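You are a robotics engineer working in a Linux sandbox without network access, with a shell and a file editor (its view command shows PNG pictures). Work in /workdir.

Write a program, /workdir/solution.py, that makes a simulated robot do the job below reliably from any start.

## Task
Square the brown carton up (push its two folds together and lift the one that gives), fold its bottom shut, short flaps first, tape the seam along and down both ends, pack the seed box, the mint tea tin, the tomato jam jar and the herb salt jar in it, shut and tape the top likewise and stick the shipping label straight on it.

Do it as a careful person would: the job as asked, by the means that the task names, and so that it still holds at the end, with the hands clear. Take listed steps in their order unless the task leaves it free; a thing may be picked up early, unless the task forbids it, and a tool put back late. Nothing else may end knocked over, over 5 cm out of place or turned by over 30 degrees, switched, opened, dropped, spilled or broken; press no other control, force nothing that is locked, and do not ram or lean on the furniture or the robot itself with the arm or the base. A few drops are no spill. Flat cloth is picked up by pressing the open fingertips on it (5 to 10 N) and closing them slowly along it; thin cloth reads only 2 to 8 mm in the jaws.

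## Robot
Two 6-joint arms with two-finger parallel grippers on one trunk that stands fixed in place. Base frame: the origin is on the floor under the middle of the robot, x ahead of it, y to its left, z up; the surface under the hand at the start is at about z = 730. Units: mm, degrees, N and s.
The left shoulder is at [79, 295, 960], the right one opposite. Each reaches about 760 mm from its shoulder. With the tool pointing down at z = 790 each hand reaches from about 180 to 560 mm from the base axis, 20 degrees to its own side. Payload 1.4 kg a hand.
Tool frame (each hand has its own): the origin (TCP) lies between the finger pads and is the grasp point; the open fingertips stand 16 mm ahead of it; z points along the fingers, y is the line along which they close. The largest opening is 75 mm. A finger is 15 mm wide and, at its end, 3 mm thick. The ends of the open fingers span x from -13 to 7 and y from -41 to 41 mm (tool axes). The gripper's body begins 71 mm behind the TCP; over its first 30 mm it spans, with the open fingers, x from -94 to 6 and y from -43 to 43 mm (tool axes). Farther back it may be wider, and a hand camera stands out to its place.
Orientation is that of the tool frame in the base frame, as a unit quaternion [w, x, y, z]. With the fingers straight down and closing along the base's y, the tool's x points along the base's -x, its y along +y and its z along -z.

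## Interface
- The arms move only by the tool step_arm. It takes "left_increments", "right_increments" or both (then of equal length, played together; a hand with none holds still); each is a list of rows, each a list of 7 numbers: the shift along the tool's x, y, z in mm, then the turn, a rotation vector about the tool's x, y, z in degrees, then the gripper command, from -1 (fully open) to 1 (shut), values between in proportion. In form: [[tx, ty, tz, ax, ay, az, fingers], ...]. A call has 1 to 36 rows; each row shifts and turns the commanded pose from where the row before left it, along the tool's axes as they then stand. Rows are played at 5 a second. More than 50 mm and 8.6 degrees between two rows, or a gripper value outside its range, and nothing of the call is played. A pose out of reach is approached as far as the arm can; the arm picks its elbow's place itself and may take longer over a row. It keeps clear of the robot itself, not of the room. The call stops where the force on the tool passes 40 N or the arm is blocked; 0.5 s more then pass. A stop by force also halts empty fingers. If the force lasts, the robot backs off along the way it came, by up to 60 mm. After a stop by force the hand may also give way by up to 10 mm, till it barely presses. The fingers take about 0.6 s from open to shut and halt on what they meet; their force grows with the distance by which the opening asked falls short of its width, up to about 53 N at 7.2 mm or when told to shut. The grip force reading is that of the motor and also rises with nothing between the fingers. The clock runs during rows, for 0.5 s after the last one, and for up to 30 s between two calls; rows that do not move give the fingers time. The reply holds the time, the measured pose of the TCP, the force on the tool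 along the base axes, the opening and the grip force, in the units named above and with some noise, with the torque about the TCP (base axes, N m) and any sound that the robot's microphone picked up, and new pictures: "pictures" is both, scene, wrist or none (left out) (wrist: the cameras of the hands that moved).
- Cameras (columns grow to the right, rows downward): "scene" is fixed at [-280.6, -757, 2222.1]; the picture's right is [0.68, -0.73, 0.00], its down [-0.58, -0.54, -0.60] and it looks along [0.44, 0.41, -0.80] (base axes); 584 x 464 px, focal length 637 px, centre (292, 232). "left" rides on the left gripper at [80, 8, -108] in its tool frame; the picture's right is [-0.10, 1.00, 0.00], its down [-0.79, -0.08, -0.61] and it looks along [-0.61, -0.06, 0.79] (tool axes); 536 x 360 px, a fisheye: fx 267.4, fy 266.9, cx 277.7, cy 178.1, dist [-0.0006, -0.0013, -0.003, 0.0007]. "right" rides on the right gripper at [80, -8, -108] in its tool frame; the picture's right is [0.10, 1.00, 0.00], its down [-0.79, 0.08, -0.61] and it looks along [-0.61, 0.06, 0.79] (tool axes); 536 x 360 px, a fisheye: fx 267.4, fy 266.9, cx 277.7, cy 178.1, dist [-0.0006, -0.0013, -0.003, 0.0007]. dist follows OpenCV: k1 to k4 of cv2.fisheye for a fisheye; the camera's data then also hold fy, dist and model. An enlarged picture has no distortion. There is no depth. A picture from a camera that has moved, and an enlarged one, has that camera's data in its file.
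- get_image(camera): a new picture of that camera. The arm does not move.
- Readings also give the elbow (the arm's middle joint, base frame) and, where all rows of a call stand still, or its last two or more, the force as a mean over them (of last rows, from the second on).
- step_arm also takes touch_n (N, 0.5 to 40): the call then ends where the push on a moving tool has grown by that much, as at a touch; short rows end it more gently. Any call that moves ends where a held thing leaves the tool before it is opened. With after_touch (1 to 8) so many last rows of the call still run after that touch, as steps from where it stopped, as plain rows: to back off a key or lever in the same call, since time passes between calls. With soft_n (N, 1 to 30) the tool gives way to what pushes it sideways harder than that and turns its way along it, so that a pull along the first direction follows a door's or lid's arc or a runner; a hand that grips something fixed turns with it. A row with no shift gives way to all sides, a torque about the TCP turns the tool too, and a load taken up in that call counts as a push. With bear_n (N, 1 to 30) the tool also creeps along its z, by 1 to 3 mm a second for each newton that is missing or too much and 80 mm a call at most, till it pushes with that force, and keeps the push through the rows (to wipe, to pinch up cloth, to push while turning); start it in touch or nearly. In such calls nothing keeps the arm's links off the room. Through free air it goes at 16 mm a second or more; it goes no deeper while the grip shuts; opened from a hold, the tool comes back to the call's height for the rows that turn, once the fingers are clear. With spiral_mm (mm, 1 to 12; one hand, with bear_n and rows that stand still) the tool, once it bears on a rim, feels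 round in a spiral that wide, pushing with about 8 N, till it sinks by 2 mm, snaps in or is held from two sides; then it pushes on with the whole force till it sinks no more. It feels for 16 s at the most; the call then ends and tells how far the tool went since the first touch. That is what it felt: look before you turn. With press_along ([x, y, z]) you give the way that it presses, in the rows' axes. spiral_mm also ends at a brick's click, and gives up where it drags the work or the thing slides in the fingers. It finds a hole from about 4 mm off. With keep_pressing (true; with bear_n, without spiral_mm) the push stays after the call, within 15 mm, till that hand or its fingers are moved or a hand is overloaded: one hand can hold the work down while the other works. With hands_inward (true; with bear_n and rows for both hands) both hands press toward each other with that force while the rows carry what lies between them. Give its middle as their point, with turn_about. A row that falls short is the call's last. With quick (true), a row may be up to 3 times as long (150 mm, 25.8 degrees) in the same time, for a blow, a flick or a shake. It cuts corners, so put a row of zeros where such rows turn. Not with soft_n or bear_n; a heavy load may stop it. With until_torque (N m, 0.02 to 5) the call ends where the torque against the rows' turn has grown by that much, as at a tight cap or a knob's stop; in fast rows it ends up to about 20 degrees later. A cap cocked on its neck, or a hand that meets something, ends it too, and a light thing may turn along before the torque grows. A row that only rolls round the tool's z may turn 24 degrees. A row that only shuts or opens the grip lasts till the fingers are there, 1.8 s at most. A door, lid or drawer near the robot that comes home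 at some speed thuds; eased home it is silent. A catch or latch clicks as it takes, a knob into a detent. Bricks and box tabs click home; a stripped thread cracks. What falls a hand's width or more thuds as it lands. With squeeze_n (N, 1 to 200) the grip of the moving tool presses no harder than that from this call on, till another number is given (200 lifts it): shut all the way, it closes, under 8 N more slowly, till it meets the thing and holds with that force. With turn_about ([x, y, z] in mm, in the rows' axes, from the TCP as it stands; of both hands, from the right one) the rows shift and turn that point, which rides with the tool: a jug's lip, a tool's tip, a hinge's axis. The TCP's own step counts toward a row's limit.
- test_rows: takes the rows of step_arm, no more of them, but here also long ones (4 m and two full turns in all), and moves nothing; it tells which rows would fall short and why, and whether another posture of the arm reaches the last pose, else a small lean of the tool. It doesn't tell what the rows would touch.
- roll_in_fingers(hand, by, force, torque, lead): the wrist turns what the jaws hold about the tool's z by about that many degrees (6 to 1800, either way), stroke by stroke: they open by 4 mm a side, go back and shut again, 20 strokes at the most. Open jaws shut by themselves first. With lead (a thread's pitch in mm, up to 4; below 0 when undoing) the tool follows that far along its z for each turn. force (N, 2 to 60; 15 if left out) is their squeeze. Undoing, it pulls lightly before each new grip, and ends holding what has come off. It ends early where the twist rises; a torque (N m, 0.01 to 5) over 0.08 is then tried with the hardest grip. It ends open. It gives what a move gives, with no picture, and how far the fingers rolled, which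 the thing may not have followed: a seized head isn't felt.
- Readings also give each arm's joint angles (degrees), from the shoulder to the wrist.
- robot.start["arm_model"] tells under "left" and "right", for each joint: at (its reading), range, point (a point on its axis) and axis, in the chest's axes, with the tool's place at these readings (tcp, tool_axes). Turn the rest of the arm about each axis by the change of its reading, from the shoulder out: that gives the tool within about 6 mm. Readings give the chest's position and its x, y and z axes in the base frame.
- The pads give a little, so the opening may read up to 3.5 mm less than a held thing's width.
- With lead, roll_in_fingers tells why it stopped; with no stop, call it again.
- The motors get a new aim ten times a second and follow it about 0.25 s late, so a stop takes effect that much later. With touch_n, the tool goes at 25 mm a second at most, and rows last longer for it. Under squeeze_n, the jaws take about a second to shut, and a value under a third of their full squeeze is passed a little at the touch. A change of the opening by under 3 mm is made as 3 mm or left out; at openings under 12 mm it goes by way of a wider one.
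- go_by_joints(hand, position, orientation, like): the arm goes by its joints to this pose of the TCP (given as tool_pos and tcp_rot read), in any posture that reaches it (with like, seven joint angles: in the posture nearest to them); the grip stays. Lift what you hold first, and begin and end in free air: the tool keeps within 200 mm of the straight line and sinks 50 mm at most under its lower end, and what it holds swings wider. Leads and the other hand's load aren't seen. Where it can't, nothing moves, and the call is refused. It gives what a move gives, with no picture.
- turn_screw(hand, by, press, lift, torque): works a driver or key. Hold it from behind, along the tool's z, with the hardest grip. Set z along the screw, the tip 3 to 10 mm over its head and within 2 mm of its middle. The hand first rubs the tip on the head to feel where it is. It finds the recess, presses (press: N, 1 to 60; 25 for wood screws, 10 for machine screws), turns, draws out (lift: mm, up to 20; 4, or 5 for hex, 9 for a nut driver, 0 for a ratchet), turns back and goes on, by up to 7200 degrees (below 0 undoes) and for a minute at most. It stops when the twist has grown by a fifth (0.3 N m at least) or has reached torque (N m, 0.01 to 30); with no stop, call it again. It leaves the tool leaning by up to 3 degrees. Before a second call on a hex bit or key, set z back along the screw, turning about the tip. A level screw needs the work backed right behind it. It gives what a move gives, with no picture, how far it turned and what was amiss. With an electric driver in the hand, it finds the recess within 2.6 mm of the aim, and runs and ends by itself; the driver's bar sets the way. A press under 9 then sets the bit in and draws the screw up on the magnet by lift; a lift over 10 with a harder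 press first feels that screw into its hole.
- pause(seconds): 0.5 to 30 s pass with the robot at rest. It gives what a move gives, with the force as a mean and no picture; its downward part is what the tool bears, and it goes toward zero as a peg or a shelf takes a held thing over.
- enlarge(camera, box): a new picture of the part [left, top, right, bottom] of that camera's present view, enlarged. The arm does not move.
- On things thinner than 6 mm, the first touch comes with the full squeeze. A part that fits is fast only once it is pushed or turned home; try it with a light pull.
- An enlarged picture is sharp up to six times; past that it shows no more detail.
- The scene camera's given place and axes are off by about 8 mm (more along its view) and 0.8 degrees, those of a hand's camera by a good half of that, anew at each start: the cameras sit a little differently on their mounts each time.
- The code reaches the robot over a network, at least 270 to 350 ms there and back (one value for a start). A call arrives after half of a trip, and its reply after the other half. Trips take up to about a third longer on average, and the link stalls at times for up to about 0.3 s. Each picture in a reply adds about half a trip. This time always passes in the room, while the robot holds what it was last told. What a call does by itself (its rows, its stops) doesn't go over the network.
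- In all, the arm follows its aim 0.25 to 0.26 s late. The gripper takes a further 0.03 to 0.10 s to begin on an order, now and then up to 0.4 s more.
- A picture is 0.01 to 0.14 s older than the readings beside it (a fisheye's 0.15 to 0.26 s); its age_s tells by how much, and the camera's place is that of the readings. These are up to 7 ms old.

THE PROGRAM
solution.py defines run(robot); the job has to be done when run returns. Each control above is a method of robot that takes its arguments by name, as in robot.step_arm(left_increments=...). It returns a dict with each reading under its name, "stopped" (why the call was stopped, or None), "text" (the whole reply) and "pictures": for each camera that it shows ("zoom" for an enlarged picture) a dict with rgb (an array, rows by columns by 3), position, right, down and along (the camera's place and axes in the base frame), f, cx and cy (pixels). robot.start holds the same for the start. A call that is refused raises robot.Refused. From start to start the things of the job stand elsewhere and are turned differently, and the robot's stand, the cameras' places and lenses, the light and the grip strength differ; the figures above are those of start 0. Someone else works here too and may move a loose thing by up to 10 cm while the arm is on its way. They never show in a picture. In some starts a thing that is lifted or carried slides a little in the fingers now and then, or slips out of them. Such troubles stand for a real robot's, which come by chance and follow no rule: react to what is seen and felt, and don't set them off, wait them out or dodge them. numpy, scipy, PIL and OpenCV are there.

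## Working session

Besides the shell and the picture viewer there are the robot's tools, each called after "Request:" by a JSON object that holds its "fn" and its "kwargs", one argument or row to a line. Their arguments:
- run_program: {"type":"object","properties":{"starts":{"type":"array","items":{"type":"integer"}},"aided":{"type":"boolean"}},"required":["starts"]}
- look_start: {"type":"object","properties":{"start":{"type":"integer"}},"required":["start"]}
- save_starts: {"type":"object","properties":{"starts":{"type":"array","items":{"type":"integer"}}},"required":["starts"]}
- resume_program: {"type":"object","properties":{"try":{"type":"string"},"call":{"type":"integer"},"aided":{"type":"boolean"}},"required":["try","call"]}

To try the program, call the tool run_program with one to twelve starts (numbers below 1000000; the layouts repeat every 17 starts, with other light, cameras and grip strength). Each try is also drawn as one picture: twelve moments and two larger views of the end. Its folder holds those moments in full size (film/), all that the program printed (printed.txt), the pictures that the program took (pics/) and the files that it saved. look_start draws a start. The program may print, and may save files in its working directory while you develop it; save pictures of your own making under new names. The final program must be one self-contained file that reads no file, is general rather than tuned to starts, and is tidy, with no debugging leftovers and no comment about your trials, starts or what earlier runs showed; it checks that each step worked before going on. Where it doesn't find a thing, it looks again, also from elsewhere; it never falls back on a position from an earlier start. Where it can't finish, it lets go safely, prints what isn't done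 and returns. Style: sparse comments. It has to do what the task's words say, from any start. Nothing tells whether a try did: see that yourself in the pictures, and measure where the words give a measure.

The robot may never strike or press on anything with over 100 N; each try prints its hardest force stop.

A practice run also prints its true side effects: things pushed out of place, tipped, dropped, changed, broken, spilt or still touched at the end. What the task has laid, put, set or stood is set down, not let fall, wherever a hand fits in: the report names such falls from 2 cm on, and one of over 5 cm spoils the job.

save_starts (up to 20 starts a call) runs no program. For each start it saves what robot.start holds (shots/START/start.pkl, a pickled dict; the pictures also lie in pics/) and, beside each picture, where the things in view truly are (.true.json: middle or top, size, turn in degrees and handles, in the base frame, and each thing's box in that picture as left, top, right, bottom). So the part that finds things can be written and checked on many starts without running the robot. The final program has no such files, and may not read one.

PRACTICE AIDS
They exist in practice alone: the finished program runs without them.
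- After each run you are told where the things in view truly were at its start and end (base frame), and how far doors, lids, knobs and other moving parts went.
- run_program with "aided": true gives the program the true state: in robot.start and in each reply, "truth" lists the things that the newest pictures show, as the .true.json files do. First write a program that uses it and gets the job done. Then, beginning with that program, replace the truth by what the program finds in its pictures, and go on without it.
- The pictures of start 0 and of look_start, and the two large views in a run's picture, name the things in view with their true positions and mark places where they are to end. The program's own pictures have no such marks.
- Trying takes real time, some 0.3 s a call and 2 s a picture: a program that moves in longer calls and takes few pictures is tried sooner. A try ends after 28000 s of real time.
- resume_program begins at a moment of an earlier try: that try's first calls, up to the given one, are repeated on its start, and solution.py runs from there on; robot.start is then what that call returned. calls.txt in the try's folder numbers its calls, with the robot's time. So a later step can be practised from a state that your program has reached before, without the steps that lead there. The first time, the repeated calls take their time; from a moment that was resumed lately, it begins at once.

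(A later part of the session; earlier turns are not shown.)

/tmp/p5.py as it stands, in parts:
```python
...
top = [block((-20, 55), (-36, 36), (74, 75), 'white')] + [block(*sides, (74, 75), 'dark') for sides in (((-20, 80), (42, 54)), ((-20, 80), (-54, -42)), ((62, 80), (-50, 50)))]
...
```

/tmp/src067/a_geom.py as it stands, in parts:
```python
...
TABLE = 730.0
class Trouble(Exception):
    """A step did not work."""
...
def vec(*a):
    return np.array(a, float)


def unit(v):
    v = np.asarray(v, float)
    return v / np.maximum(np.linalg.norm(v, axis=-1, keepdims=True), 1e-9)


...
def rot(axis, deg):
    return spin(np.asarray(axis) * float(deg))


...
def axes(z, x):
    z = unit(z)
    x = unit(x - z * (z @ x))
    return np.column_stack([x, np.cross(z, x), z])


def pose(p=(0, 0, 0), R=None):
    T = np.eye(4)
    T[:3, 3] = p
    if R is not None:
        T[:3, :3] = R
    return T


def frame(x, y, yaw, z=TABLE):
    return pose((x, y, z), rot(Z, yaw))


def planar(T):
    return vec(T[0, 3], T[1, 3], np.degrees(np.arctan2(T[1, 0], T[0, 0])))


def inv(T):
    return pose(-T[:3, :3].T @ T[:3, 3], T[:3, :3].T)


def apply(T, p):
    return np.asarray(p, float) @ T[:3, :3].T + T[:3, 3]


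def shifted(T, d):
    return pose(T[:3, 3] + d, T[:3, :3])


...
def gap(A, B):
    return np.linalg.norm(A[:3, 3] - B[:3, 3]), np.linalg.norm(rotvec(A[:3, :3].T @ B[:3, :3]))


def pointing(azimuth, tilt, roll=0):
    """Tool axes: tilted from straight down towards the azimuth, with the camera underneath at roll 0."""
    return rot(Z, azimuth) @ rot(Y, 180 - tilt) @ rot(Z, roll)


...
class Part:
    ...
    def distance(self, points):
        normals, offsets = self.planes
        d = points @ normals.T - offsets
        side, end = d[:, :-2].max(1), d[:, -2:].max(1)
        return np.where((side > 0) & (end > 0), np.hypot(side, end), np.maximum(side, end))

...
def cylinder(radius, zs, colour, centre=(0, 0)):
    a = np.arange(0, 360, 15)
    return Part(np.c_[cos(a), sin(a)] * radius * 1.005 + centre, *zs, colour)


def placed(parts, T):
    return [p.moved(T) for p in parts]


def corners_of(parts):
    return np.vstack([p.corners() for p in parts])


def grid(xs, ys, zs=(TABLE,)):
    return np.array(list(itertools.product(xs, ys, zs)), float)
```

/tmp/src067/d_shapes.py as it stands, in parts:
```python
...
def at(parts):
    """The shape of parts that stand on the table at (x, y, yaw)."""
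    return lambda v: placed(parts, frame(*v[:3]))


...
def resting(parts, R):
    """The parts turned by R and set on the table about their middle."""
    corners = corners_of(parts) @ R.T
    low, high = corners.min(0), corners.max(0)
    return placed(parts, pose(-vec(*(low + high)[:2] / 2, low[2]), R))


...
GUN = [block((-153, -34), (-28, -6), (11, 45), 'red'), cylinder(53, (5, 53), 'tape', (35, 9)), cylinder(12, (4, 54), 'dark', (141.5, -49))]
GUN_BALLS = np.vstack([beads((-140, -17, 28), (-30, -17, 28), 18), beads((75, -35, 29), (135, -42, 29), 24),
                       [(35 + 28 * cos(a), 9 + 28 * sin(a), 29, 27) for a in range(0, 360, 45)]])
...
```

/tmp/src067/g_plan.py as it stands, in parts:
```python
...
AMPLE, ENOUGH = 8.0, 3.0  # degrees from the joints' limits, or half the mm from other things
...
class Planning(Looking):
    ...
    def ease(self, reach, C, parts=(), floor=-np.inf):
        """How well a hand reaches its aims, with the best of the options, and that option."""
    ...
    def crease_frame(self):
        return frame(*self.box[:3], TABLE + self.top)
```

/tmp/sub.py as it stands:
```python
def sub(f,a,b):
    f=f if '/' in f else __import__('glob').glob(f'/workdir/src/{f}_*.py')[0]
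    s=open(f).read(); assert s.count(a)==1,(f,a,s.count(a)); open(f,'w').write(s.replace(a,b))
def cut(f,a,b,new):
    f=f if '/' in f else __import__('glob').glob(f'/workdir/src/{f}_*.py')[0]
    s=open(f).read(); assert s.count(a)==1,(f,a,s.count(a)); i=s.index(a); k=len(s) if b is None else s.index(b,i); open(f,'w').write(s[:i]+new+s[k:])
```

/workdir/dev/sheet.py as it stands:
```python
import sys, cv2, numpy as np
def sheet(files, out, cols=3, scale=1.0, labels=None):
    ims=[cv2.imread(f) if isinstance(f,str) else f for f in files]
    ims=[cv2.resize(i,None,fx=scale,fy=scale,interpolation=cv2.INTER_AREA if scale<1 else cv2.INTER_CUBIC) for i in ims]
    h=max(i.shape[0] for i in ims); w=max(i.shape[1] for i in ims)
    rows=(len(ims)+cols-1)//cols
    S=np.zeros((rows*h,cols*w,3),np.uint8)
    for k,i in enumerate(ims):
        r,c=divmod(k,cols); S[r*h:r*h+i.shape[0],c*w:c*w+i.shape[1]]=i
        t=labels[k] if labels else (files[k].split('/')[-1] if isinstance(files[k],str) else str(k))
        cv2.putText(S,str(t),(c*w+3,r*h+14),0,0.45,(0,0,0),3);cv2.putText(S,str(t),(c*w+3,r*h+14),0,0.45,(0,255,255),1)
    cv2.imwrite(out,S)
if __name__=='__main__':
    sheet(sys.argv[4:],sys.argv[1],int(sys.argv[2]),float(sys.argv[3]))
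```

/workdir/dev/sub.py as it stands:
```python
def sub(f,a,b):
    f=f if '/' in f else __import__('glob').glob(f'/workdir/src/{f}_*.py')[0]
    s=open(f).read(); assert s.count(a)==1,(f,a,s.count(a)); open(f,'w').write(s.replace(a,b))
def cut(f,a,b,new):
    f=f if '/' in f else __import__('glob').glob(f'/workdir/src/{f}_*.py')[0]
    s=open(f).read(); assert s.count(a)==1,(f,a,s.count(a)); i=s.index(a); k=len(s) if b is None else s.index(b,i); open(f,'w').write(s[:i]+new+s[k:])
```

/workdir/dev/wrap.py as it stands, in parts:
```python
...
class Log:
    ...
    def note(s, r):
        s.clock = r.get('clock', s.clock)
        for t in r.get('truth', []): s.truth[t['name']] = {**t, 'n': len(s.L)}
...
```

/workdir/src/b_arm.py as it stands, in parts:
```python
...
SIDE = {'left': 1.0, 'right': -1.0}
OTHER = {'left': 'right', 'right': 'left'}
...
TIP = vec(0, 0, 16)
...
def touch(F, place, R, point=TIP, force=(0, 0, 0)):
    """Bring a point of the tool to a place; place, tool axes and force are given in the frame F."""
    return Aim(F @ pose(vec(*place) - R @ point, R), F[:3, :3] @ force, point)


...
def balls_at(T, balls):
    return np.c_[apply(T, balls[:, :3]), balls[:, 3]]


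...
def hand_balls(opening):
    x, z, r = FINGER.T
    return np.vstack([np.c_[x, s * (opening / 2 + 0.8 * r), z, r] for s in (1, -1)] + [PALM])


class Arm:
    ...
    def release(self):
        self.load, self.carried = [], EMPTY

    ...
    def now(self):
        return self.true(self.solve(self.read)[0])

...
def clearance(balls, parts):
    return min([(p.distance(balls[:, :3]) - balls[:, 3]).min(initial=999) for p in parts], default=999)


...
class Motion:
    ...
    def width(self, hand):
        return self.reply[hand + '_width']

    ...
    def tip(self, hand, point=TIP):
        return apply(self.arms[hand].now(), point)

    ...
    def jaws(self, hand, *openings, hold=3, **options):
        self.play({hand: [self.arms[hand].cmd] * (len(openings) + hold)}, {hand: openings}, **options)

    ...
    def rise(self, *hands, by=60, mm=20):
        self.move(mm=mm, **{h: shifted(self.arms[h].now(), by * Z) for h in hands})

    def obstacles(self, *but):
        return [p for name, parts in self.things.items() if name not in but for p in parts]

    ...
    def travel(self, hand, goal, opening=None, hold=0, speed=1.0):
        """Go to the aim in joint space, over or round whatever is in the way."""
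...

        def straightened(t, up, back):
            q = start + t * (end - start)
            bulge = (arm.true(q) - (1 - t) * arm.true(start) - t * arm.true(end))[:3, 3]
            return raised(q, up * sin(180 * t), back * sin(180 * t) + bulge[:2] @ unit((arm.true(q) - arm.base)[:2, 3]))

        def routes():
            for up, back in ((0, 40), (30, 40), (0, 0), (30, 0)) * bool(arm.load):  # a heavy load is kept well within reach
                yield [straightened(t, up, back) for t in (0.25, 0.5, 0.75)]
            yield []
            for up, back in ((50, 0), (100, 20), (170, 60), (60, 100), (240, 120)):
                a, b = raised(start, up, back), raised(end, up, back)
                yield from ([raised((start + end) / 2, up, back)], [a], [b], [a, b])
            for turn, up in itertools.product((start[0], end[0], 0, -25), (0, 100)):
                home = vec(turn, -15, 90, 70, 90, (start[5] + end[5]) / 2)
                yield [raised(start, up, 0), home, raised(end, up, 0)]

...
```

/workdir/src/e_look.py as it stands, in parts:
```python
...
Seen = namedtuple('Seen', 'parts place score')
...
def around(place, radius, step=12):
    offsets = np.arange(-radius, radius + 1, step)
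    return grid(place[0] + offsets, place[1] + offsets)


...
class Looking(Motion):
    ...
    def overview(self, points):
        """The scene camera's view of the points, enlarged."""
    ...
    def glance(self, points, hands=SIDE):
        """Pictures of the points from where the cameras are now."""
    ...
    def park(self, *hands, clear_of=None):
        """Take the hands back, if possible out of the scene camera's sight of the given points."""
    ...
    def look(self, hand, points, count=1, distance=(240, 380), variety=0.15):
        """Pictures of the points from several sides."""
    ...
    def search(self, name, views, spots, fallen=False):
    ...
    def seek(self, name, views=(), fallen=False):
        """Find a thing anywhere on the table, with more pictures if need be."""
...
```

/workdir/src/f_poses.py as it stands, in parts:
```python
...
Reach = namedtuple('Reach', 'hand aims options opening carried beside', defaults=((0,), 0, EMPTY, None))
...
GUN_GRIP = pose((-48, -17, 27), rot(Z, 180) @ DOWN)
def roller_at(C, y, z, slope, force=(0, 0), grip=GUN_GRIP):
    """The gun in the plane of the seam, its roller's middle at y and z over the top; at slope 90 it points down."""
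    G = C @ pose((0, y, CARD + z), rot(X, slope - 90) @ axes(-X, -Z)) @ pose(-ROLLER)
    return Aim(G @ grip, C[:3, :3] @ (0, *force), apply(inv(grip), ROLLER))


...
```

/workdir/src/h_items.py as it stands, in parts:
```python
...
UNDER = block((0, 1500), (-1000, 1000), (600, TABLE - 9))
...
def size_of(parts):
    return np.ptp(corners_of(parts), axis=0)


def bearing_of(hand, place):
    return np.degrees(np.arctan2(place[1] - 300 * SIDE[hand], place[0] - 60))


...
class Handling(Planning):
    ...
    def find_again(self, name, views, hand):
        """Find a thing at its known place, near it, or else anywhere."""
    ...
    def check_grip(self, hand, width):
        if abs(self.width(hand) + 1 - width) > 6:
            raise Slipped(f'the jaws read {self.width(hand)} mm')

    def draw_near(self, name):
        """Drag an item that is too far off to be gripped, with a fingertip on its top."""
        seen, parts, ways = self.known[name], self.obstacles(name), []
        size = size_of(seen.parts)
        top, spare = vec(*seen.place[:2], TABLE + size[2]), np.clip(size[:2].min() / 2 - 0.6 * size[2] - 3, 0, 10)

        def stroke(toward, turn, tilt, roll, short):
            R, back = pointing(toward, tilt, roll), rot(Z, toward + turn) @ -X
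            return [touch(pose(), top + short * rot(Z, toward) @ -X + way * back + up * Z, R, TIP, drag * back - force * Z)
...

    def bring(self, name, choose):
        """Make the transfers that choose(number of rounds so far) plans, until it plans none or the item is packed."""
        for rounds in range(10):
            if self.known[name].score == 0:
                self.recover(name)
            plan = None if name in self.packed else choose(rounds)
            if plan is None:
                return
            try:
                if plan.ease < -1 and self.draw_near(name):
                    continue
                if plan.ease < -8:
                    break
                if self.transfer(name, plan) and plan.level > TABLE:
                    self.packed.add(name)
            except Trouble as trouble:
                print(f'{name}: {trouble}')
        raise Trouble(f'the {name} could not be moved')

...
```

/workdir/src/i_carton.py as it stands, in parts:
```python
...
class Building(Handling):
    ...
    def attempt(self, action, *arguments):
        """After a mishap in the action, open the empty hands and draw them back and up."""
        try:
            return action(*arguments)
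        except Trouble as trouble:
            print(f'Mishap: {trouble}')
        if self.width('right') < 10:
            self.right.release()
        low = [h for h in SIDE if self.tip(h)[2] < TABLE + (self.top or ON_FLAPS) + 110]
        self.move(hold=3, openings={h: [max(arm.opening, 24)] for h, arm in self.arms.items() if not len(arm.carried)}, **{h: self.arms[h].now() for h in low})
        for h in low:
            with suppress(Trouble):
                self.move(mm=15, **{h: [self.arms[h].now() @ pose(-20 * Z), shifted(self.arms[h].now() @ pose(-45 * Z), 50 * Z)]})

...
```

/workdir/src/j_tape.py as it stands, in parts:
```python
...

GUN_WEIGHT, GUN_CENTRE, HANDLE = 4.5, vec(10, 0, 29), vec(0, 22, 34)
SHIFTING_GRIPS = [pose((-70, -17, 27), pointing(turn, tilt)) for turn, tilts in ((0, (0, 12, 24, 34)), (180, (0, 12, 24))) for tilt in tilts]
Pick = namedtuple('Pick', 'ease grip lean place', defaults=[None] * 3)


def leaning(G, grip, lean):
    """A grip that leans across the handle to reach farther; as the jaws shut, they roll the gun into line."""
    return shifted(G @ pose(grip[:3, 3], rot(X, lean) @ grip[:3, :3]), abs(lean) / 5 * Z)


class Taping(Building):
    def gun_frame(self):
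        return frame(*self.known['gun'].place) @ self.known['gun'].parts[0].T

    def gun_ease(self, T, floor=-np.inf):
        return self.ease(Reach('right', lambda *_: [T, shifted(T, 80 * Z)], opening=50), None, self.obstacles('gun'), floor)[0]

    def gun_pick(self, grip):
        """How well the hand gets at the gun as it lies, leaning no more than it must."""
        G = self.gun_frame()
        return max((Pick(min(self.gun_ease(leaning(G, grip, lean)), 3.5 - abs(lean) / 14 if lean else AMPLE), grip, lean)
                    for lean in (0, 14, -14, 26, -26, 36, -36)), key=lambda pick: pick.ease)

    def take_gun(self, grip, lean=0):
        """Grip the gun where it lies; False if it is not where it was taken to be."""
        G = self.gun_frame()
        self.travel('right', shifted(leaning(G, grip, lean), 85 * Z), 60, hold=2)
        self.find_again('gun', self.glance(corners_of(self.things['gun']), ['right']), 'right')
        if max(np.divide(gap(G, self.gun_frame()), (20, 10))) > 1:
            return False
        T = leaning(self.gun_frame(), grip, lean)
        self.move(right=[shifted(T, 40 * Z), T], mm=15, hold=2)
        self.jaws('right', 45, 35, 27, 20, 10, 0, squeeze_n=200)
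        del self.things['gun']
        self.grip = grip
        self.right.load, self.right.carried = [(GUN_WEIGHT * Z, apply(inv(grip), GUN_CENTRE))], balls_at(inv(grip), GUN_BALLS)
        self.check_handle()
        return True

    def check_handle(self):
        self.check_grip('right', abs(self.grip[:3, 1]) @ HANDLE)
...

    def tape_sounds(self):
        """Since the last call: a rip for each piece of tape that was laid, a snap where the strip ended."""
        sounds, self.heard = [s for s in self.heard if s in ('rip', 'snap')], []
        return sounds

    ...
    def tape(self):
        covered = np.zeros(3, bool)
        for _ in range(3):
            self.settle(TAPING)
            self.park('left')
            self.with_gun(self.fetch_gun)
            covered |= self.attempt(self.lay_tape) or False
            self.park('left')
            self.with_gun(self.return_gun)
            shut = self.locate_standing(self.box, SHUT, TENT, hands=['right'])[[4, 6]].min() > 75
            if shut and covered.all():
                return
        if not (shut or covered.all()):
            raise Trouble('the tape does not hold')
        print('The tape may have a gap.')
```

```bash
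cd /workdir; cp -r src /tmp/src068; cat > /tmp/e1.py <<'EOF'
exec(open('/tmp/sub.py').read())
cut('b','        def straightened(t, up, back):','        def routes():','')
sub('b','''            for up, back in ((0, 40), (30, 40), (0, 0), (30, 0)) * bool(arm.load):  # a heavy load is kept well within reach
                yield [straightened(t, up, back) for t in (0.25, 0.5, 0.75)]
''','')
cut('h','    def draw_near(self, name):','    def bring(self, name, choose):','''    def drag(self, name, top, spare, balls, force):
        """Draw a thing that is too far off to be gripped nearer, with a fingertip on its top or spare mm short of that."""
        parts, ways = self.obstacles(name), []

        def stroke(toward, shift, tilt, roll, short):
            return [touch(pose(), top + short * rot(Z, toward) @ -X + way * shift + up * Z, pointing(toward, tilt, roll), TIP, force * (pull * unit(shift) - press * Z))
                    for way, up, press, pull in ((0, 55, 0, 0), (0, 0, 0, 0), (0, 0, 1, 0), (1, 0, 1, 0.45), (1, 0, 0, 0), (1, 55, 0, 0))]

        for hand, turn in itertools.product(SIDE, (0, 20, -20, 40, -40)):
            toward = bearing_of(hand, top)
            shift = rot(Z, toward + turn) @ (-80 * X)
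            options = list(itertools.product([toward], [shift], (45, 55, 65), (90, -90), (0, spare)))
            easy, option = self.ease(Reach(hand, lambda _, o: stroke(*o), options), None, parts)
            lane = np.vstack([balls_at(pose(way * shift), balls) for way in (0.5, 1)])
            if top[0] + shift[0] > self.edge + 45:
                ways.append((min(easy, clearance(lane, parts) / 2) - abs(turn) / 40, hand, option))
        easy, hand, option = max(ways, key=lambda way: way[0], default=[-np.inf] * 3)
        if easy < -6:
            return False
        aims = stroke(*option)
        self.park(OTHER[hand])
        self.travel(hand, aims[0], 0)
        self.move(**{hand: aims[1:3]}, mm=8, hold=2)
        self.move(**{hand: aims[3:]}, mm=7)
        self.note(name, self.known[name]._replace(place=self.known[name].place + option[1]))
        self.jaws(hand, 75, hold=0)
        self.find_again(name, self.look(hand, around(self.known[name].place, 60, 30) + 20 * Z), hand)
        return True

    def draw_near(self, name):
        (x, y, _), size = self.known[name].place, size_of(self.known[name].parts)
        spare = np.clip(size[:2].min() / 2 - 0.6 * size[2] - 3, 0, 10)
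        return self.drag(name, vec(x, y, TABLE + size[2]), spare, np.array([(x, y, TABLE + 15, 38)]), 6)

''')
cut('j','GUN_WEIGHT, GUN_CENTRE','    def tape_sounds(self):','''GUN_WEIGHT, GUN_CENTRE, HANDLE = 4.5, vec(10, 0, 29), vec(0, 22, 34)
SHIFTING_GRIPS = [pose((-70, -17, 27), pointing(turn, tilt)) for turn, tilts in ((0, (0, 12, 24, 34)), (180, (0, 12, 24))) for tilt in tilts]
Pick = namedtuple('Pick', 'ease grip lean rest', defaults=[None] * 3)


def leaning(grip, lean):
    """A grip that leans across the handle to reach farther; as the jaws shut, they roll the gun into line."""
    return pose(grip[:3, 3] + abs(lean) / 5 * Z, rot(X, lean) @ grip[:3, :3])


def backed(T, by):
    return T @ pose(-by * Z)


class Taping(Building):
    def gun_frame(self):
        return frame(*self.known['gun'].place) @ self.known['gun'].parts[0].T

    def gun_ease(self, T, floor=-np.inf):
        way = Reach('right', lambda *_: [T, shifted(T, 50 * Z), backed(T, 80)], opening=50)
        return self.ease(way, None, self.obstacles('gun') + [UNDER], floor)[0]

    def gun_picks(self, grips):
        """How well the hand gets at the gun as it lies with each grip, leaning no more than it must."""
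        G, picks = self.gun_frame(), []
        for grip in grips:
            leans = [lean for lean in (0, 12, -12, 22, -22) if clearance(balls_at(leaning(grip, lean), hand_balls(50)), GUN[1:]) > 0]
            picks += sorted((Pick(min(self.gun_ease(G @ leaning(grip, lean)), 3.5 - abs(lean) / 14 if lean else AMPLE), grip, lean) for lean in leans),
                            key=lambda pick: pick.ease)[-1:]
        return picks

    def best_move(self, picks, rest, floor=-np.inf):
        moves = [p._replace(ease=min(p.ease, self.gun_ease(rest @ p.grip, floor)), rest=rest) for p in picks if p.ease > floor]
        return max(moves, key=lambda move: move.ease, default=Pick(-np.inf))

    def take_gun(self, grip, lean, rest):
        """Grip the gun, to be set down later at rest; False if it is not where it was taken to be."""
        G = self.gun_frame()
        self.travel('right', backed(G @ leaning(grip, lean), 85), 60 - abs(lean) / 4, hold=2)
        self.find_again('gun', self.glance(corners_of(self.things['gun']), ['right']), 'right')
        if max(np.divide(gap(G, self.gun_frame()), (20, 10))) > 1:
            return False
        T = self.gun_frame() @ leaning(grip, lean)
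        self.move(right=[backed(T, 40), T], mm=15, hold=2)
        self.jaws('right', 45, 35, 27, 20, 10, 0, squeeze_n=200)
        del self.things['gun']
        self.grip, self.gun_rest = grip, rest
        self.check_handle()
        self.right.load, self.right.carried = [(GUN_WEIGHT * Z, apply(inv(grip), GUN_CENTRE))], balls_at(inv(grip), GUN_BALLS)
        return True

    def check_handle(self):
        self.check_grip('right', abs(self.grip[:3, 1]) @ HANDLE)

    def lay_gun(self):
        T, flat = self.gun_rest @ self.grip, self.gun_rest[2, 2] > 0.99
        self.move(right=shifted(T, 12 * Z), mm=15, hold=1)
        self.move(right=T, mm=5, hold=1)
        self.right.release()
        self.check_handle()
        self.move(right=T, hold=1)
        self.jaws('right', 55 if flat else 70)
        if flat:
            self.note('gun', Seen(GUN, planar(self.gun_rest), 1))
        self.move(right=backed(T, 85), mm=18 if flat else 8)

    def return_gun(self):
        if len(self.right.carried):
            self.travel('right', shifted(self.gun_rest @ self.grip, 50 * Z), speed=0.7)
            self.lay_gun()

    def look_for_gun(self):
        place = apply(self.right.now() @ inv(self.grip), GUN_CENTRE)
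        self.things['gun'] = placed([cylinder(160, (0, 110), None)], frame(*place[:2], 0))
        self.jaws('right', 60, hold=1)
        self.rise('right', by=max(TABLE + 170 - self.tip('right')[2], 20))
        spots = around(place, 150, 50) + 20 * Z
        views = self.look('right', spots, 3, (300, 420)) + [self.overview(spots)]
        seen = self.search('gun', views, around(place, 224, 14), True)
        if seen.score > 0.42:
            self.note('gun', seen)
        else:
            self.seek('gun', views, True)

    def rolling_move(self):
        """A move that sets a fallen gun down so far rolled that it tips a quarter turn towards its proper side."""
        parts, down, best = self.obstacles('gun'), np.round(-self.gun_frame()[2, :3]), Pick(-np.inf)
        P = resting(GUN, rot(X, -102) @ rot(Z, -21) if down[2] else rot(X, -42 * down[1]))[0].T
        picks = self.gun_picks([pose((-60, -17, 28), axes(down, s * X) @ rot(Y, t)) for t in (0, 15, -15, 30, -30) for s in (1, -1)])
        for place in grid(self.gun_home[0] + np.arange(-80, 81, 40), self.gun_home[1] + np.arange(-40, 81, 40), range(0, 360, 20)):
            balls = balls_at(frame(*place) @ P, GUN_BALLS)
            room = min(clearance(balls, parts) - 45, balls[:, 0].min() - self.edge - 25) / 3
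            if room > best.ease:
                move = self.best_move(picks, frame(*place) @ P, best.ease)
                best = max(best, move._replace(ease=min(move.ease, room)), key=lambda b: b.ease)
        return best

    def drag_gun(self):
        G = self.gun_frame()
        flat = abs(G[2, 2]) > 0.9
        return self.drag('gun', apply(G, (35, 9, 29)) + (26 if flat else 53) * Z, 35 if flat else 15, balls_at(G, GUN_BALLS), 12 if flat else 7)

    def shift_gun(self, *places):
        """Lay the gun at the first of the places that one grip allows; failing that, make it easier to get at."""
        G, picks = self.gun_frame(), self.gun_picks(SHIFTING_GRIPS)
        moves = [self.best_move(picks, frame(*place)) for place in places]
        move = max(moves, key=lambda m: min(m.ease, -1))
        if move.ease < -1 and G[2, 2] < 0.9:
            move = max(move, self.rolling_move(), key=lambda m: m.ease)
        if move.ease < -1 and self.drag_gun():
            return
        if move.ease < -8:
            raise Trouble('the tape gun is out of reach')
        if self.take_gun(*move[1:]):
            if move.lean or G[2, 2] < 0.9 or max(np.divide(gap(G, move.rest), (180, 100))) > 1:
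                self.rise('right', by=50, mm=10)
                self.return_gun()
            else:
                self.rise('right', by=15, mm=8)
                self.lay_gun()

    def ready_place(self):
        """Where the gun has to lie to be taken with the camera towards its roller, as taping needs."""
        (shape, here, _), parts, best = self.known['gun'], self.obstacles('gun'), (-np.inf, None)
        places = [planar(shifted(frame(*self.gun_home) @ frame(-20, 0, yaw - self.gun_home[2], 0) @ pose(20 * X), (dx, dy, 0)))
                  for dx, dy, yaw in grid(range(-150, 91, 30), range(-60, 121, 30), range(0, 81, 8))]
        near = here if distance(here, self.gun_home) < 250 else self.gun_home
        for place in [here] * (shape is GUN) + sorted(places, key=lambda p: distance(p, near)):
            cost, F = (distance(place, near) / 80 + 3) * (place is not here), frame(*place)
            least = min(AMPLE, clearance(balls_at(F, GUN_BALLS), parts) / 3, (place[0] - self.edge - 75) / 3, (place[1] - self.gun_home[1] + 45) / 3)
            for grips in ([GUN_GRIP], SHIFTING_GRIPS[:4])[:1 + (place is not here)]:
                if least - cost > best[0]:
                    least = min(least, max(self.gun_ease(F @ grip, best[0] + cost) for grip in grips))
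            best = max(best, (least - cost, place), key=lambda b: b[0])
        return best[1]

    def with_gun(self, action):
        """Repeat the action until it reports success; before each round the gun is set down, or found if it fell."""
        for _ in range(18):
            if len(self.right.carried):
                self.attempt(self.return_gun)
            elif 'gun' not in self.things:
                self.attempt(self.look_for_gun)
            elif self.attempt(action):
                return
        raise Trouble('the tape gun could not be handled')

    def ready_gun(self):
        place = self.ready_place()
        return place is self.known['gun'].place or self.shift_gun(place, self.gun_home)

    def fetch_gun(self):
        if self.ready_gun() and self.take_gun(GUN_GRIP, 0, self.gun_frame()):
            self.move(right=shifted(self.right.now(), 50 * Z), mm=12)
            self.travel('right', roller_at(self.crease_frame(), -185, -35, 115), hold=3, speed=0.7)
            self.check_handle()
            return True

    def gun_back_home(self):
        if max(np.divide(gap(self.gun_frame(), frame(*self.gun_home)), (20, 10))) < 1:
            return True
        self.shift_gun(self.gun_home, self.ready_place())
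        if 'gun' in self.things:
            self.find_again('gun', self.glance(corners_of(self.things['gun']), ['right']), 'right')

''')
sub('j','self.with_gun(self.return_gun)','self.with_gun(self.ready_gun)')
EOF
python3 /tmp/e1.py; cat dev/pl1.py | head -40; cat dev/wrap.py; grep -n "^def planar\|^def pointing\|^def frame\|^def gap" -A4 src/a_geom.py; ls runs | grep 068
```

```text
exec(open('/workdir/dev/off.py').read())
from layouts import truth
EDGE=[220,230,330,180,230,330,330,230,275,280,180,330,280,130,230,240,180]
FL=[(470,-60,10),(439,-191,20),(514,-158,-6),(360,-37,0),(410,-137,0),(510,-87,0),(468,-92,16),(407,-204,13),(460,-137,0),(453,-174,2),(360,-237,0),(510,-87,0),(460,-37,0),(255,-105,29),(336,-209,3),(397,-143,33),(335,-155,-10)]
GUNS={4:(444,-550,5),2:(596,-534,-11),6:(556,-453,-3),10:(394,-650,5),13:(345,-527,22),15:(505,-469,-4)}
def setup(s):
    r=R_(); r.start=pickle.load(open(f'/workdir/shots/{s}/start.pkl','rb')); j=Job(r); T=truth(s)
    j.edge=EDGE[s]; j.things['beyond']=beyond(j.edge); j.ground=grid(j.edge + np.arange(48, 340, 16), np.arange(-100, min(400,T['wooden tray']['centre'][1]-160) if 'wooden tray' in T else 400, 16))
    j.note('carton',Seen(FLAT,vec(*FL[s]),1)); j.box=np.r_[FL[s],2]
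    g=GUNS.get(s,(j.edge+214,FL[s][1]-413+(FL[s][2]>5)*60,5)); j.note('gun',Seen(GUN,vec(*g),1)); j.gun_home=vec(*g)
    t=T['shipping label']; j.note('label',Seen(LABEL+FEEDER,vec(*t['centre'][:2],t['yaw']+90),1))
    for n in ITEMS: t=T[n]; j.note(n,Seen(ITEMS[n],vec(*t['centre'][:2],t['yaw']+90),1))
    return j
TASKS=((SQUARING, 0), (STANDING_UP, ON_FLAPS), (TAPING, ON_FLAPS), (TURNING_OVER, ON_FLAPS), (OPENING_OUT, ON_BOTTOM), (PACKING, ON_BOTTOM), (FOLDING, ON_BOTTOM), (TAPING, ON_BOTTOM))
if __name__=='__main__':
  for s in map(int,sys.argv[1:]):
    j=setup(s); t=time.time(); taken=j.work_room()
    print(s,'e',j.edge,*['%d,%d,%d:%.0f'%(*j.plan[id(k),top],j.suited(k,top,j.plan[id(k),top],j.fixtures(k))) for k,top in TASKS],'| way:',[n[:4] for n in ITEMS if clearance(taken,j.things[n])<10],'t%.0f'%(time.time()-t),flush=True)

# ---- development wrapper
import pickle, time, sys, copy, traceback, io, glob
np.set_printoptions(precision=1, suppress=True, linewidth=200)
DBG = None
def dbg(*a):
    global DBG
    DBG = DBG or open('dbg.txt', 'w')
    print(*a, file=DBG, flush=True)
def I(v): return '(' + ','.join('%.0f' % x for x in np.ravel(v)) + ')'
class Log:
    def __init__(s, robot):
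        s.r, s.start, s.Refused, s.L, s.truth, s.clock = robot, robot.start, robot.Refused, [], {}, 0
        s.note(robot.start)
    def note(s, r):
        s.clock = r.get('clock', s.clock)
        for t in r.get('truth', []): s.truth[t['name']] = {**t, 'n': len(s.L)}
    def __getattr__(s, n):
        def f(**k):
            r = getattr(s.r, n)(**k)
            small = {c: {**p, 'rgb': cv2.imencode('.jpg', np.asarray(p['rgb'], np.uint8), [cv2.IMWRITE_JPEG_QUALITY, 97])[1].tobytes()} for c, p in (r.get('pictures') or {}).items()}
            s.L.append((n, k, {**r, 'pictures': small})); s.note(r); return r
        return f
class Pk(pickle.Pickler):
    def persistent_id(s, o):
        if isinstance(o, Part): return ('Part', o.outline, o.z0, o.z1, o.colour, o.T)
        if isinstance(o, tuple) and hasattr(o, '_fields'): return (type(o).__name__, *o)
class Un(pickle.Unpickler):
    def persistent_load(s, p): return globals()[p[0]](*p[1:])
def state_of(j):
    d = {k: v for k, v in j.__dict__.items() if k not in ('robot', 'arms', 'left', 'right', 'blank', 'scene', 'reply', 'plan', 'measured', 'log') and not callable(v)}
    d['_arms'] = {h: dict(a.__dict__) for h, a in j.arms.items()}; d['_clock'] = j.reply['clock']; d['_scene'] = j.scene.T
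    b = io.BytesIO()
    try: Pk(b).dump(d)
    except Exception as e: dbg('no snapshot', e)
    return b.getvalue()
def restore(j, b):
    d = Un(io.BytesIO(b)).load()
    for h, a in d.pop('_arms').items(): j.arms[h].__dict__.update(a)
    j.scene.T = d.pop('_scene'); j.__dict__.update(d)
    for n, s in j.known.items():
        ref = {'gun': GUN, **ITEMS}.get(n)
        if ref and np.allclose(s.parts[0].T, ref[0].T): j.known[n] = s._replace(parts=ref)
    if hasattr(j, 'grip') and np.allclose(j.grip, GUN_GRIP): j.grip = GUN_GRIP
def carton_truth(T):
    try:
        f, b, l = (T['brown carton' + n] for n in ('', ' back wall', ' left wall'))
        return I((vec(*f['centre']) + b['centre']) / 2) + ' front' + I(f['centre']) + ' yaw%.0f sq%.0f ' % (f['yaw'] + 90, l['now']) + I([t['now'] for n, t in sorted(T.items()) if 'flap' in n])
    except Exception as e: return ''
def instrument(j, g, shots=()):
    def where():
        return '<'.join(f'{f.name}:{f.lineno}' for f in traceback.extract_stack()[::-1] if f.filename.endswith('solution.py') and f.name not in ('play', 'move', 'both', 'where', 'wrapped', 'jaws', 'run', 'develop', '<lambda>', 'after_play', 'steps'))[:60]
    def hook(name, after):
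        f = getattr(j, name)
        def wrapped(*a, **k):
            try: r = f(*a, **k)
            except Trouble as t:
                if name == 'play': dbg('!!', t); after_play(None, a, k)
                raise
            after(r, a, k); return r
        setattr(j, name, wrapped)
    def after_play(r, a, k):
        w = where(); t = j.reply['text']; extra = ' '.join(l[:90] for l in t.splitlines() if 'heard' in l or 'short by' in l)
        dbg(f'  {len(g.L)} t{g.clock:.0f} {w}', *[f'{h[0].upper()}{I(j.tip(h))} f{I(j.force(h))} w{j.width(h):.0f}' for h in a[0]], extra)
        if w.startswith('lay_tape') and 'right' in a[0]:
            dbg('        roller', I(apply(inv(j.crease_frame()), j.tip('right', apply(inv(j.grip), ROLLER))) - CARD * Z))
        if any(w.startswith(s + ':') for s in shots) and 'carton' in j.things:
            j.overview(corners_of(j.things['carton'])); dbg('      pic', len(g.L), carton_truth(g.truth))
    def after_note(r, a, k):
        t = g.truth.get({'gun': 'red tape gun', 'label': 'shipping label', 'carton': 'brown carton'}.get(a[0], a[0]))
        dbg('NOTE', a[0], I(a[1].place), '%.2f' % a[1].score, I(a[1].parts[0].T[2, :3] * 10), t and f"true {I(t['centre'])} {t['yaw'] + 90:.0f}")
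    hook('play', after_play); hook('note', after_note); hook('anchor', lambda r, a, k: dbg('ANCHOR', a[0], r)); hook('lay_tape', lambda r, a, k: dbg('TAPE', r))
    hook('locate', lambda r, a, k: dbg('BOX', I(r), 'true', carton_truth(g.truth)))
    hook('place_for', lambda r, a, k: dbg('place_for', I(r)) if 'work_room' not in where() else 0)
    hook('take_gun', lambda r, a, k: dbg('TAKE', r, I(rotvec(a[0][:3, :3])), a[1:]))
    hook('option', lambda r, a, k: dbg('option', a[0].hand, r))
    hook('take_stock', lambda r, a, k: dbg('STOCK edge', j.edge, r))
    hook('transfer', lambda r, a, k: dbg('TRANSFER', r, a[0], a[1].hand, 'ease%.1f' % a[1].ease, a[1].tilt, I(a[1].pick), I(a[1].put)))
    def after_tape(r, a, k):
        if 'ends' in shots:
            for h in SIDE:
                end(h, (-70, 0))
    def end(h, zs):
        j.park(OTHER[h]); j.look(h, apply(j.crease_frame(), grid((-30, 30), [126 * SIDE[h]], zs)), 1, (230, 380)); dbg('      pic', len(g.L), 'end', h)
    hook('stick_label', after_tape)
    global fit, calibrate
    fit0, cal0 = fit, calibrate
    def fit(*a, **k):
        r = fit0(*a, **k)
        if 'locate' in where()[:24]: dbg('    fit', I(r.values), 'q%.2f n%d' % (r.quality, r.points), r.doubt, len(a[2]))
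        return r
    def calibrate(*a):
        r = cal0(*a); dbg('CAL', r[:3], *[x.errors for x in a[0]]); return r
def develop(robot, FROM=None, stop=None, shots=(), steps=None, patch=None):
    g = Log(robot); snaps, first, t0 = [], 0, time.time()
    if FROM:
        start0 = pickle.load(open(f'/workdir/runs/{FROM}/start.pkl', 'rb')); real = g.start; g.start = start0; j = Job(g)
        old = pickle.load(open(f'/workdir/runs/{FROM}/snaps.pkl', 'rb'))
        first, _, _, b = min(old, key=lambda s: abs(s[2] - real['clock'])); restore(j, b); j.take(real)
        if patch: first = patch(j, first)
        for h, a in j.arms.items():
            a.opening = 75 if j.width(h) > 70 else j.width(h); a.cmd = a.read; j.anchor(h)
    else:
        j = Job(g); start0 = robot.start
    pickle.dump(start0, open('start.pkl', 'wb'))
    instrument(j, g, shots)
    try:
        for k, (what, step) in list(enumerate(steps(j) if steps else j.steps()))[first:stop]:
            call = max([i + 1 for i, c in enumerate(g.L) if c[0] == 'step_arm'], default=0)
            snaps.append((k, call, j.reply['clock'], state_of(j))); dbg('=====', k, what, 'call', call)
            print(f'{k}:{g.clock:.0f}', end=' '); pickle.dump(snaps, open('snaps.pkl', 'wb')); pickle.dump((g.start, g.L), open('log.pkl', 'wb'))
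            step()
        snaps.append((k + 1, len(g.L), j.reply['clock'], state_of(j))); print('END')
    except Exception:
        dbg(traceback.format_exc()); print(traceback.format_exc()[-420:])
    try:
        j.let_go()
    finally:
        pickle.dump(snaps, open('snaps.pkl', 'wb')); pickle.dump((g.start, g.L), open('log.pkl', 'wb')); print(f't{g.clock:.0f} real {time.time() - t0:.0f} cpu {time.process_time():.0f}')
def load_log(run):
    start, L = pickle.load(open(f'/workdir/runs/{run}/log.pkl', 'rb'))
    for _, _, r in L:
        for p in (r.get('pictures') or {}).values():
            if isinstance(p['rgb'], bytes): p['rgb'] = cv2.imdecode(np.frombuffer(p['rgb'], np.uint8), 1)
    return L
77:def frame(x, y, yaw, z=TABLE):
78-    return pose((x, y, z), rot(Z, yaw))
79-
80-
81:def planar(T):
82-    return vec(T[0, 3], T[1, 3], np.degrees(np.arctan2(T[1, 0], T[0, 0])))
83-
84-
85-def inv(T):
--
101:def gap(A, B):
102-    return np.linalg.norm(A[:3, 3] - B[:3, 3]), np.linalg.norm(rotvec(A[:3, :3].T @ B[:3, :3]))
103-
104-
105:def pointing(azimuth, tilt, roll=0):
106-    """Tool axes: tilted from straight down towards the azimuth, with the camera underneath at roll 0."""
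107-    return rot(Z, azimuth) @ rot(Y, 180 - tilt) @ rot(Z, roll)
108-
109-
068_start0
068_start11
068_start12
068_start13
068_start15
068_start2
068_start3
068_start4
068_start5
068_start6
068_start8
068_start9
```

```bash
cd /workdir; cat > /tmp/e2.py <<'EOF'
exec(open('/tmp/sub.py').read())
sub('i',"openings={h: [max(arm.opening, 24)] for h, arm in self.arms.items() if not len(arm.carried)}, **{h: self.arms[h].now() for h in low})","openings=wide, **{h: self.arms[h].now() for h in low})")
sub('i',"""        self.move(hold=3, openings=wide""","""        wide = {h: [arm.opening if arm.opening > 23 else min(self.width(h) + 22, 75)] for h, arm in self.arms.items() if not len(arm.carried)}
        self.move(hold=3, openings=wide""")
EOF
python3 /tmp/e2.py; for d in runs/068_start*; do echo $d $(grep -h STOCK $d/dbg.txt | cut -c1-15) $(grep -m1 'NOTE carton' $d/dbg.txt | cut -c1-30) $(grep -m1 'NOTE gun' $d/dbg.txt| cut -c1-30); grep -A40 DROP $d/dbg.txt | awk '/DROP/{d=$3;f=1} f&&/NOTE gun/{print "   ",d,$0;f=0}'; done; cat dev/off.py | head -20; cat dev/dryrun.py
```

```text
runs/068_start0 STOCK edge 233 NOTE carton (471,-42,12) 1.00 NOTE gun (508,-453,31) 0.50 (0
    0.59 NOTE gun (473,-453,48) 1.00 (0,0,10) true (474,-453,759) 135
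    0.66 NOTE gun (482,-449,48) 1.00 (0,0,10) true (520,-402,760) 135
    0.89 NOTE gun (596,-403,125) 0.56 (4,-9,0) true (571,-418,779) 211
runs/068_start11 STOCK edge 333 NOTE carton (514,-84,0) 1.00 ( NOTE gun (552,-493,6) 0.56 (0,
    0.80 NOTE gun (548,-484,41) 1.00 (0,0,10) true (620,-417,760) 132
    0.33 NOTE gun (728,-510,83) 0.49 (0,0,10) true (724,-518,759) 173
runs/068_start12 STOCK edge 273 NOTE carton (448,-46,-1) 1.00 NOTE gun (479,-457,6) 0.64 (0,
    0.70 NOTE gun (472,-449,40) 1.00 (0,0,10) true (546,-390,759) 130
    0.57 NOTE gun (528,-445,57) 1.00 (0,0,10) true (573,-407,759) 146
    0.80 NOTE gun (664,-403,128) 0.47 (4,-9,0) true (677,-382,779) 221
runs/068_start13 STOCK edge 133 NOTE carton (251,-98,29) 1.00 NOTE gun (343,-515,22) 0.58 (0
    0.40 NOTE gun (528,-541,46) 0.61 (0,0,10) true (533,-556,759) 137
    0.30 NOTE gun (519,-522,112) 0.47 (0,0,10) true (524,-536,759) 201
    0.56 NOTE gun (415,-537,74) 1.00 (0,0,10) true (437,-501,759) 161
runs/068_start15 STOCK edge 233 NOTE carton (396,-138,34) 1.00 NOTE gun (511,-459,-3) 0.57 (0
    0.31 NOTE gun (508,-519,67) 0.59 (0,0,10) true (504,-530,759) 157
    0.87 NOTE gun (692,-435,159) 0.48 (0,0,10) true (691,-446,759) 248
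runs/068_start2 STOCK edge 333 NOTE carton (515,-146,-4) 1.00 NOTE gun (611,-517,-9) 0.54 (0
    0.54 NOTE gun (488,-530,40) 1.00 (0,0,10) true (493,-532,759) 128
    0.45 NOTE gun (648,-554,88) 0.57 (0,0,10) true (637,-572,759) 177
runs/068_start3 STOCK edge 168 NOTE carton (345,-44,-2) 1.00 NOTE gun (368,-456,3) 0.60 (0,
    0.23 NOTE gun (470,-479,43) 0.56 (0,0,10) true (494,-471,759) 135
    0.70 NOTE gun (444,-471,64) 1.00 (0,0,10) true (502,-396,759) 156
    0.62 NOTE gun (446,-442,64) 1.00 (0,0,10) true (500,-396,759) 154
runs/068_start4 STOCK edge 233 NOTE carton (408,-139,-1) 1.00 NOTE gun (437,-549,4) 0.61 (0,
    0.48 NOTE gun (653,-573,101) 0.53 (0,0,10) true (665,-570,759) 192
runs/068_start5 STOCK edge 328 NOTE carton (504,-84,0) 1.00 ( NOTE gun (539,-493,5) 0.59 (0,
    0.73 NOTE gun (505,-517,32) 1.00 (0,0,10) true (556,-495,759) 123
    0.95 NOTE gun (631,-401,124) 0.44 (4,-9,0) true (630,-397,779) 213
    0.97 NOTE gun (677,-508,105) 0.50 (4,-9,0) true (679,-503,779) 194
runs/068_start6 STOCK edge 333 NOTE carton (471,-97,16) 1.00 NOTE gun (557,-456,-3) 0.65 (0
    0.87 NOTE gun (778,-500,110) 0.51 (0,0,10) true (783,-497,759) 202
runs/068_start8 STOCK edge 278 NOTE carton (455,-134,0) 1.00 NOTE gun (492,-544,8) 0.53 (0,
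    0.41 NOTE gun (616,-581,61) 0.57 (0,0,10) true (623,-587,759) 151
    0.99 NOTE gun (618,-512,110) 0.45 (4,-9,0) true (622,-509,779) 200
runs/068_start9 STOCK edge 323 NOTE carton (445,-175,1) 1.00 NOTE gun (520,-559,26) 0.54 (0
    0.22 NOTE gun (568,-556,28) 0.52 (0,0,10) true (580,-558,759) 119
    0.34 NOTE gun (644,-557,51) 0.60 (0,0,10) true (658,-557,759) 143
    0.25 NOTE gun (621,-553,64) 0.59 (0,0,10) true (635,-553,759) 156
import glob
exec(''.join(open(f).read() for f in sorted(glob.glob('/workdir/src/*.py'))))
import pickle,sys,time; sys.path.insert(0,'/workdir/dev')
from sheet import sheet
np.set_printoptions(precision=1,suppress=True,linewidth=170)
class R_: pass
def load(run):
    r=R_(); r.start,L=pickle.load(open(f'/workdir/runs/{run}/log.pkl','rb')); j=Looking(r); V=[]; T={t['name']:t for t in r.start.get('truth',[])}
    for n,k,rep in L:
        T.update({t['name']:t for t in rep.get('truth',[])})
        if n=='step_arm':
            j.take(rep)
            for h in SIDE:
                if h+'_increments' in k: j.arms[h].opening=(1-k[h+'_increments'][-1][6])*37.5
        elif n=='get_image':
            V.append(j.view(k['camera'],rep['pictures'][k['camera']])); V[-1].truth={t['name']:t for t in rep.get('truth',[])}
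    return j,V,T
def draw(v,shapes,around='plain',scale=1):
    im=np.ascontiguousarray(v.image[...,::-1]); im=cv2.resize(im,None,fx=scale,fy=scale,interpolation=cv2.INTER_CUBIC)
    for parts in shapes:
# kinematic dry run of the whole job on layouts: python3 dev/dryrun.py 0 1 2
__name__='x'
exec(open('/workdir/dev/pl1.py').read())
import traceback,collections
I=lambda v:'('+','.join('%.0f'%x for x in v)+')' if v is not None else '-'
def where(): return next(f'{f.name}:{f.lineno}' for f in traceback.extract_stack()[::-1] if f.filename=='<string>' and f.name not in ('play','move','both','jaws','<lambda>','approach','travel','rise','<dictcomp>'))
def dry(s,verbose=False):
    global fit,examine,share
    j=setup(s); bad={}; clock=[0]; marks=[]
    fit=lambda shape,g,*a,**k: Fit(np.array(g,float),0.9,100,np.zeros(len(g)))
    examine=lambda parts,place,*a: Seen(parts,place,1)
    share=lambda v,c,p: np.ones(len(p))
    j.view=lambda *a: None; j.glance=lambda *a: []; j.check_grip=lambda *a: None; j.rest=lambda s: None
    j.force=lambda h: vec(0,40,0); j.tape_sounds=lambda: ['rip']*9
    j.survey=lambda: None
    def flag(k,v):
        k=(where(),k); bad[k]=min(bad.get(k,99),v)
    def play(paths,openings=None,**o):
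        n=max(map(len,paths.values())); clock[0]+=n/5+0.85
        for i in range(n):
            B={}
            for h,arm in j.arms.items():
                if h in paths:
                    T=paths[h][min(i,len(paths[h])-1)]
                    if openings and h in openings: arm.opening=openings[h][min(i,len(openings[h])-1)]
                    mm,deg=gap(arm.cmd,T)
                    if mm>49 or deg>8.5: flag(h[0]+'jump',-max(mm,deg))
                    arm.cmd=T
                q,m=arm.solve(arm.cmd); B[h]=arm.balls(q)
                if h in paths:
                    if m<0: flag(h[0]+'reach',m)
                    if i%2 and i<n-1: continue
                    c=clearance(B[h],BODY)
                    if c<0: flag(h[0]+'body',c)
                    for name,parts in j.things.items():
                        if name=='carton':
                            nb=len(B[h])-len(arm.carried)-len(PALM)-2*len(FINGER)
                            c=clearance(np.vstack([B[h][:nb],B[h][nb+2*len(FINGER):nb+2*len(FINGER)+len(PALM)]]),parts[::3])
                        else: c=clearance(B[h],parts)
                        if c<0: flag(h[0]+name[:4],c)
                    c=(B[h][:,2]-B[h][:,3]).min()-TABLE
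                    if c<-12: flag(h[0]+'table',c)
            if len(B)==2 and not(i%2 and i<n-1):
                c=spacing(*B.values())
                if c<0: flag('arms',c)
        for h in paths: j.arms[h].read=j.arms[h].chain(j.arms[h].last_stop)[0] if j.arms[h].last_stop.any() else j.arms[h].cmd
    j.play=play
    for name in ('settle','transfer','slide_flat','shift_gun','draw_near','true_up'):
        def w(*a,f=getattr(j,name),name=name,**k):
            t=clock[0]; r=f(*a,**k)
            if clock[0]>t: marks.append(name[:5]+(I(j.box[:3]) if name=='settle' else a[1].hand[0]+a[0][:2] if name=='transfer' else ''))
            return r
        setattr(j,name,w)
    t=time.time()
    try:
        for k,(what,step) in enumerate(j.steps()):
            step(); marks.append(f'|{k}')
            if k==2: j.box[3]=87
    except Exception: print(traceback.format_exc()[-500:])
    print(s,'clock %.0f cpu %.0f'%(clock[0],time.time()-t),*marks)
    print('   ',*[f'{w}/{k}{v:.0f}' for (w,k),v in bad.items()],flush=True)
for s in map(int,sys.argv[1:]): dry(s)
```

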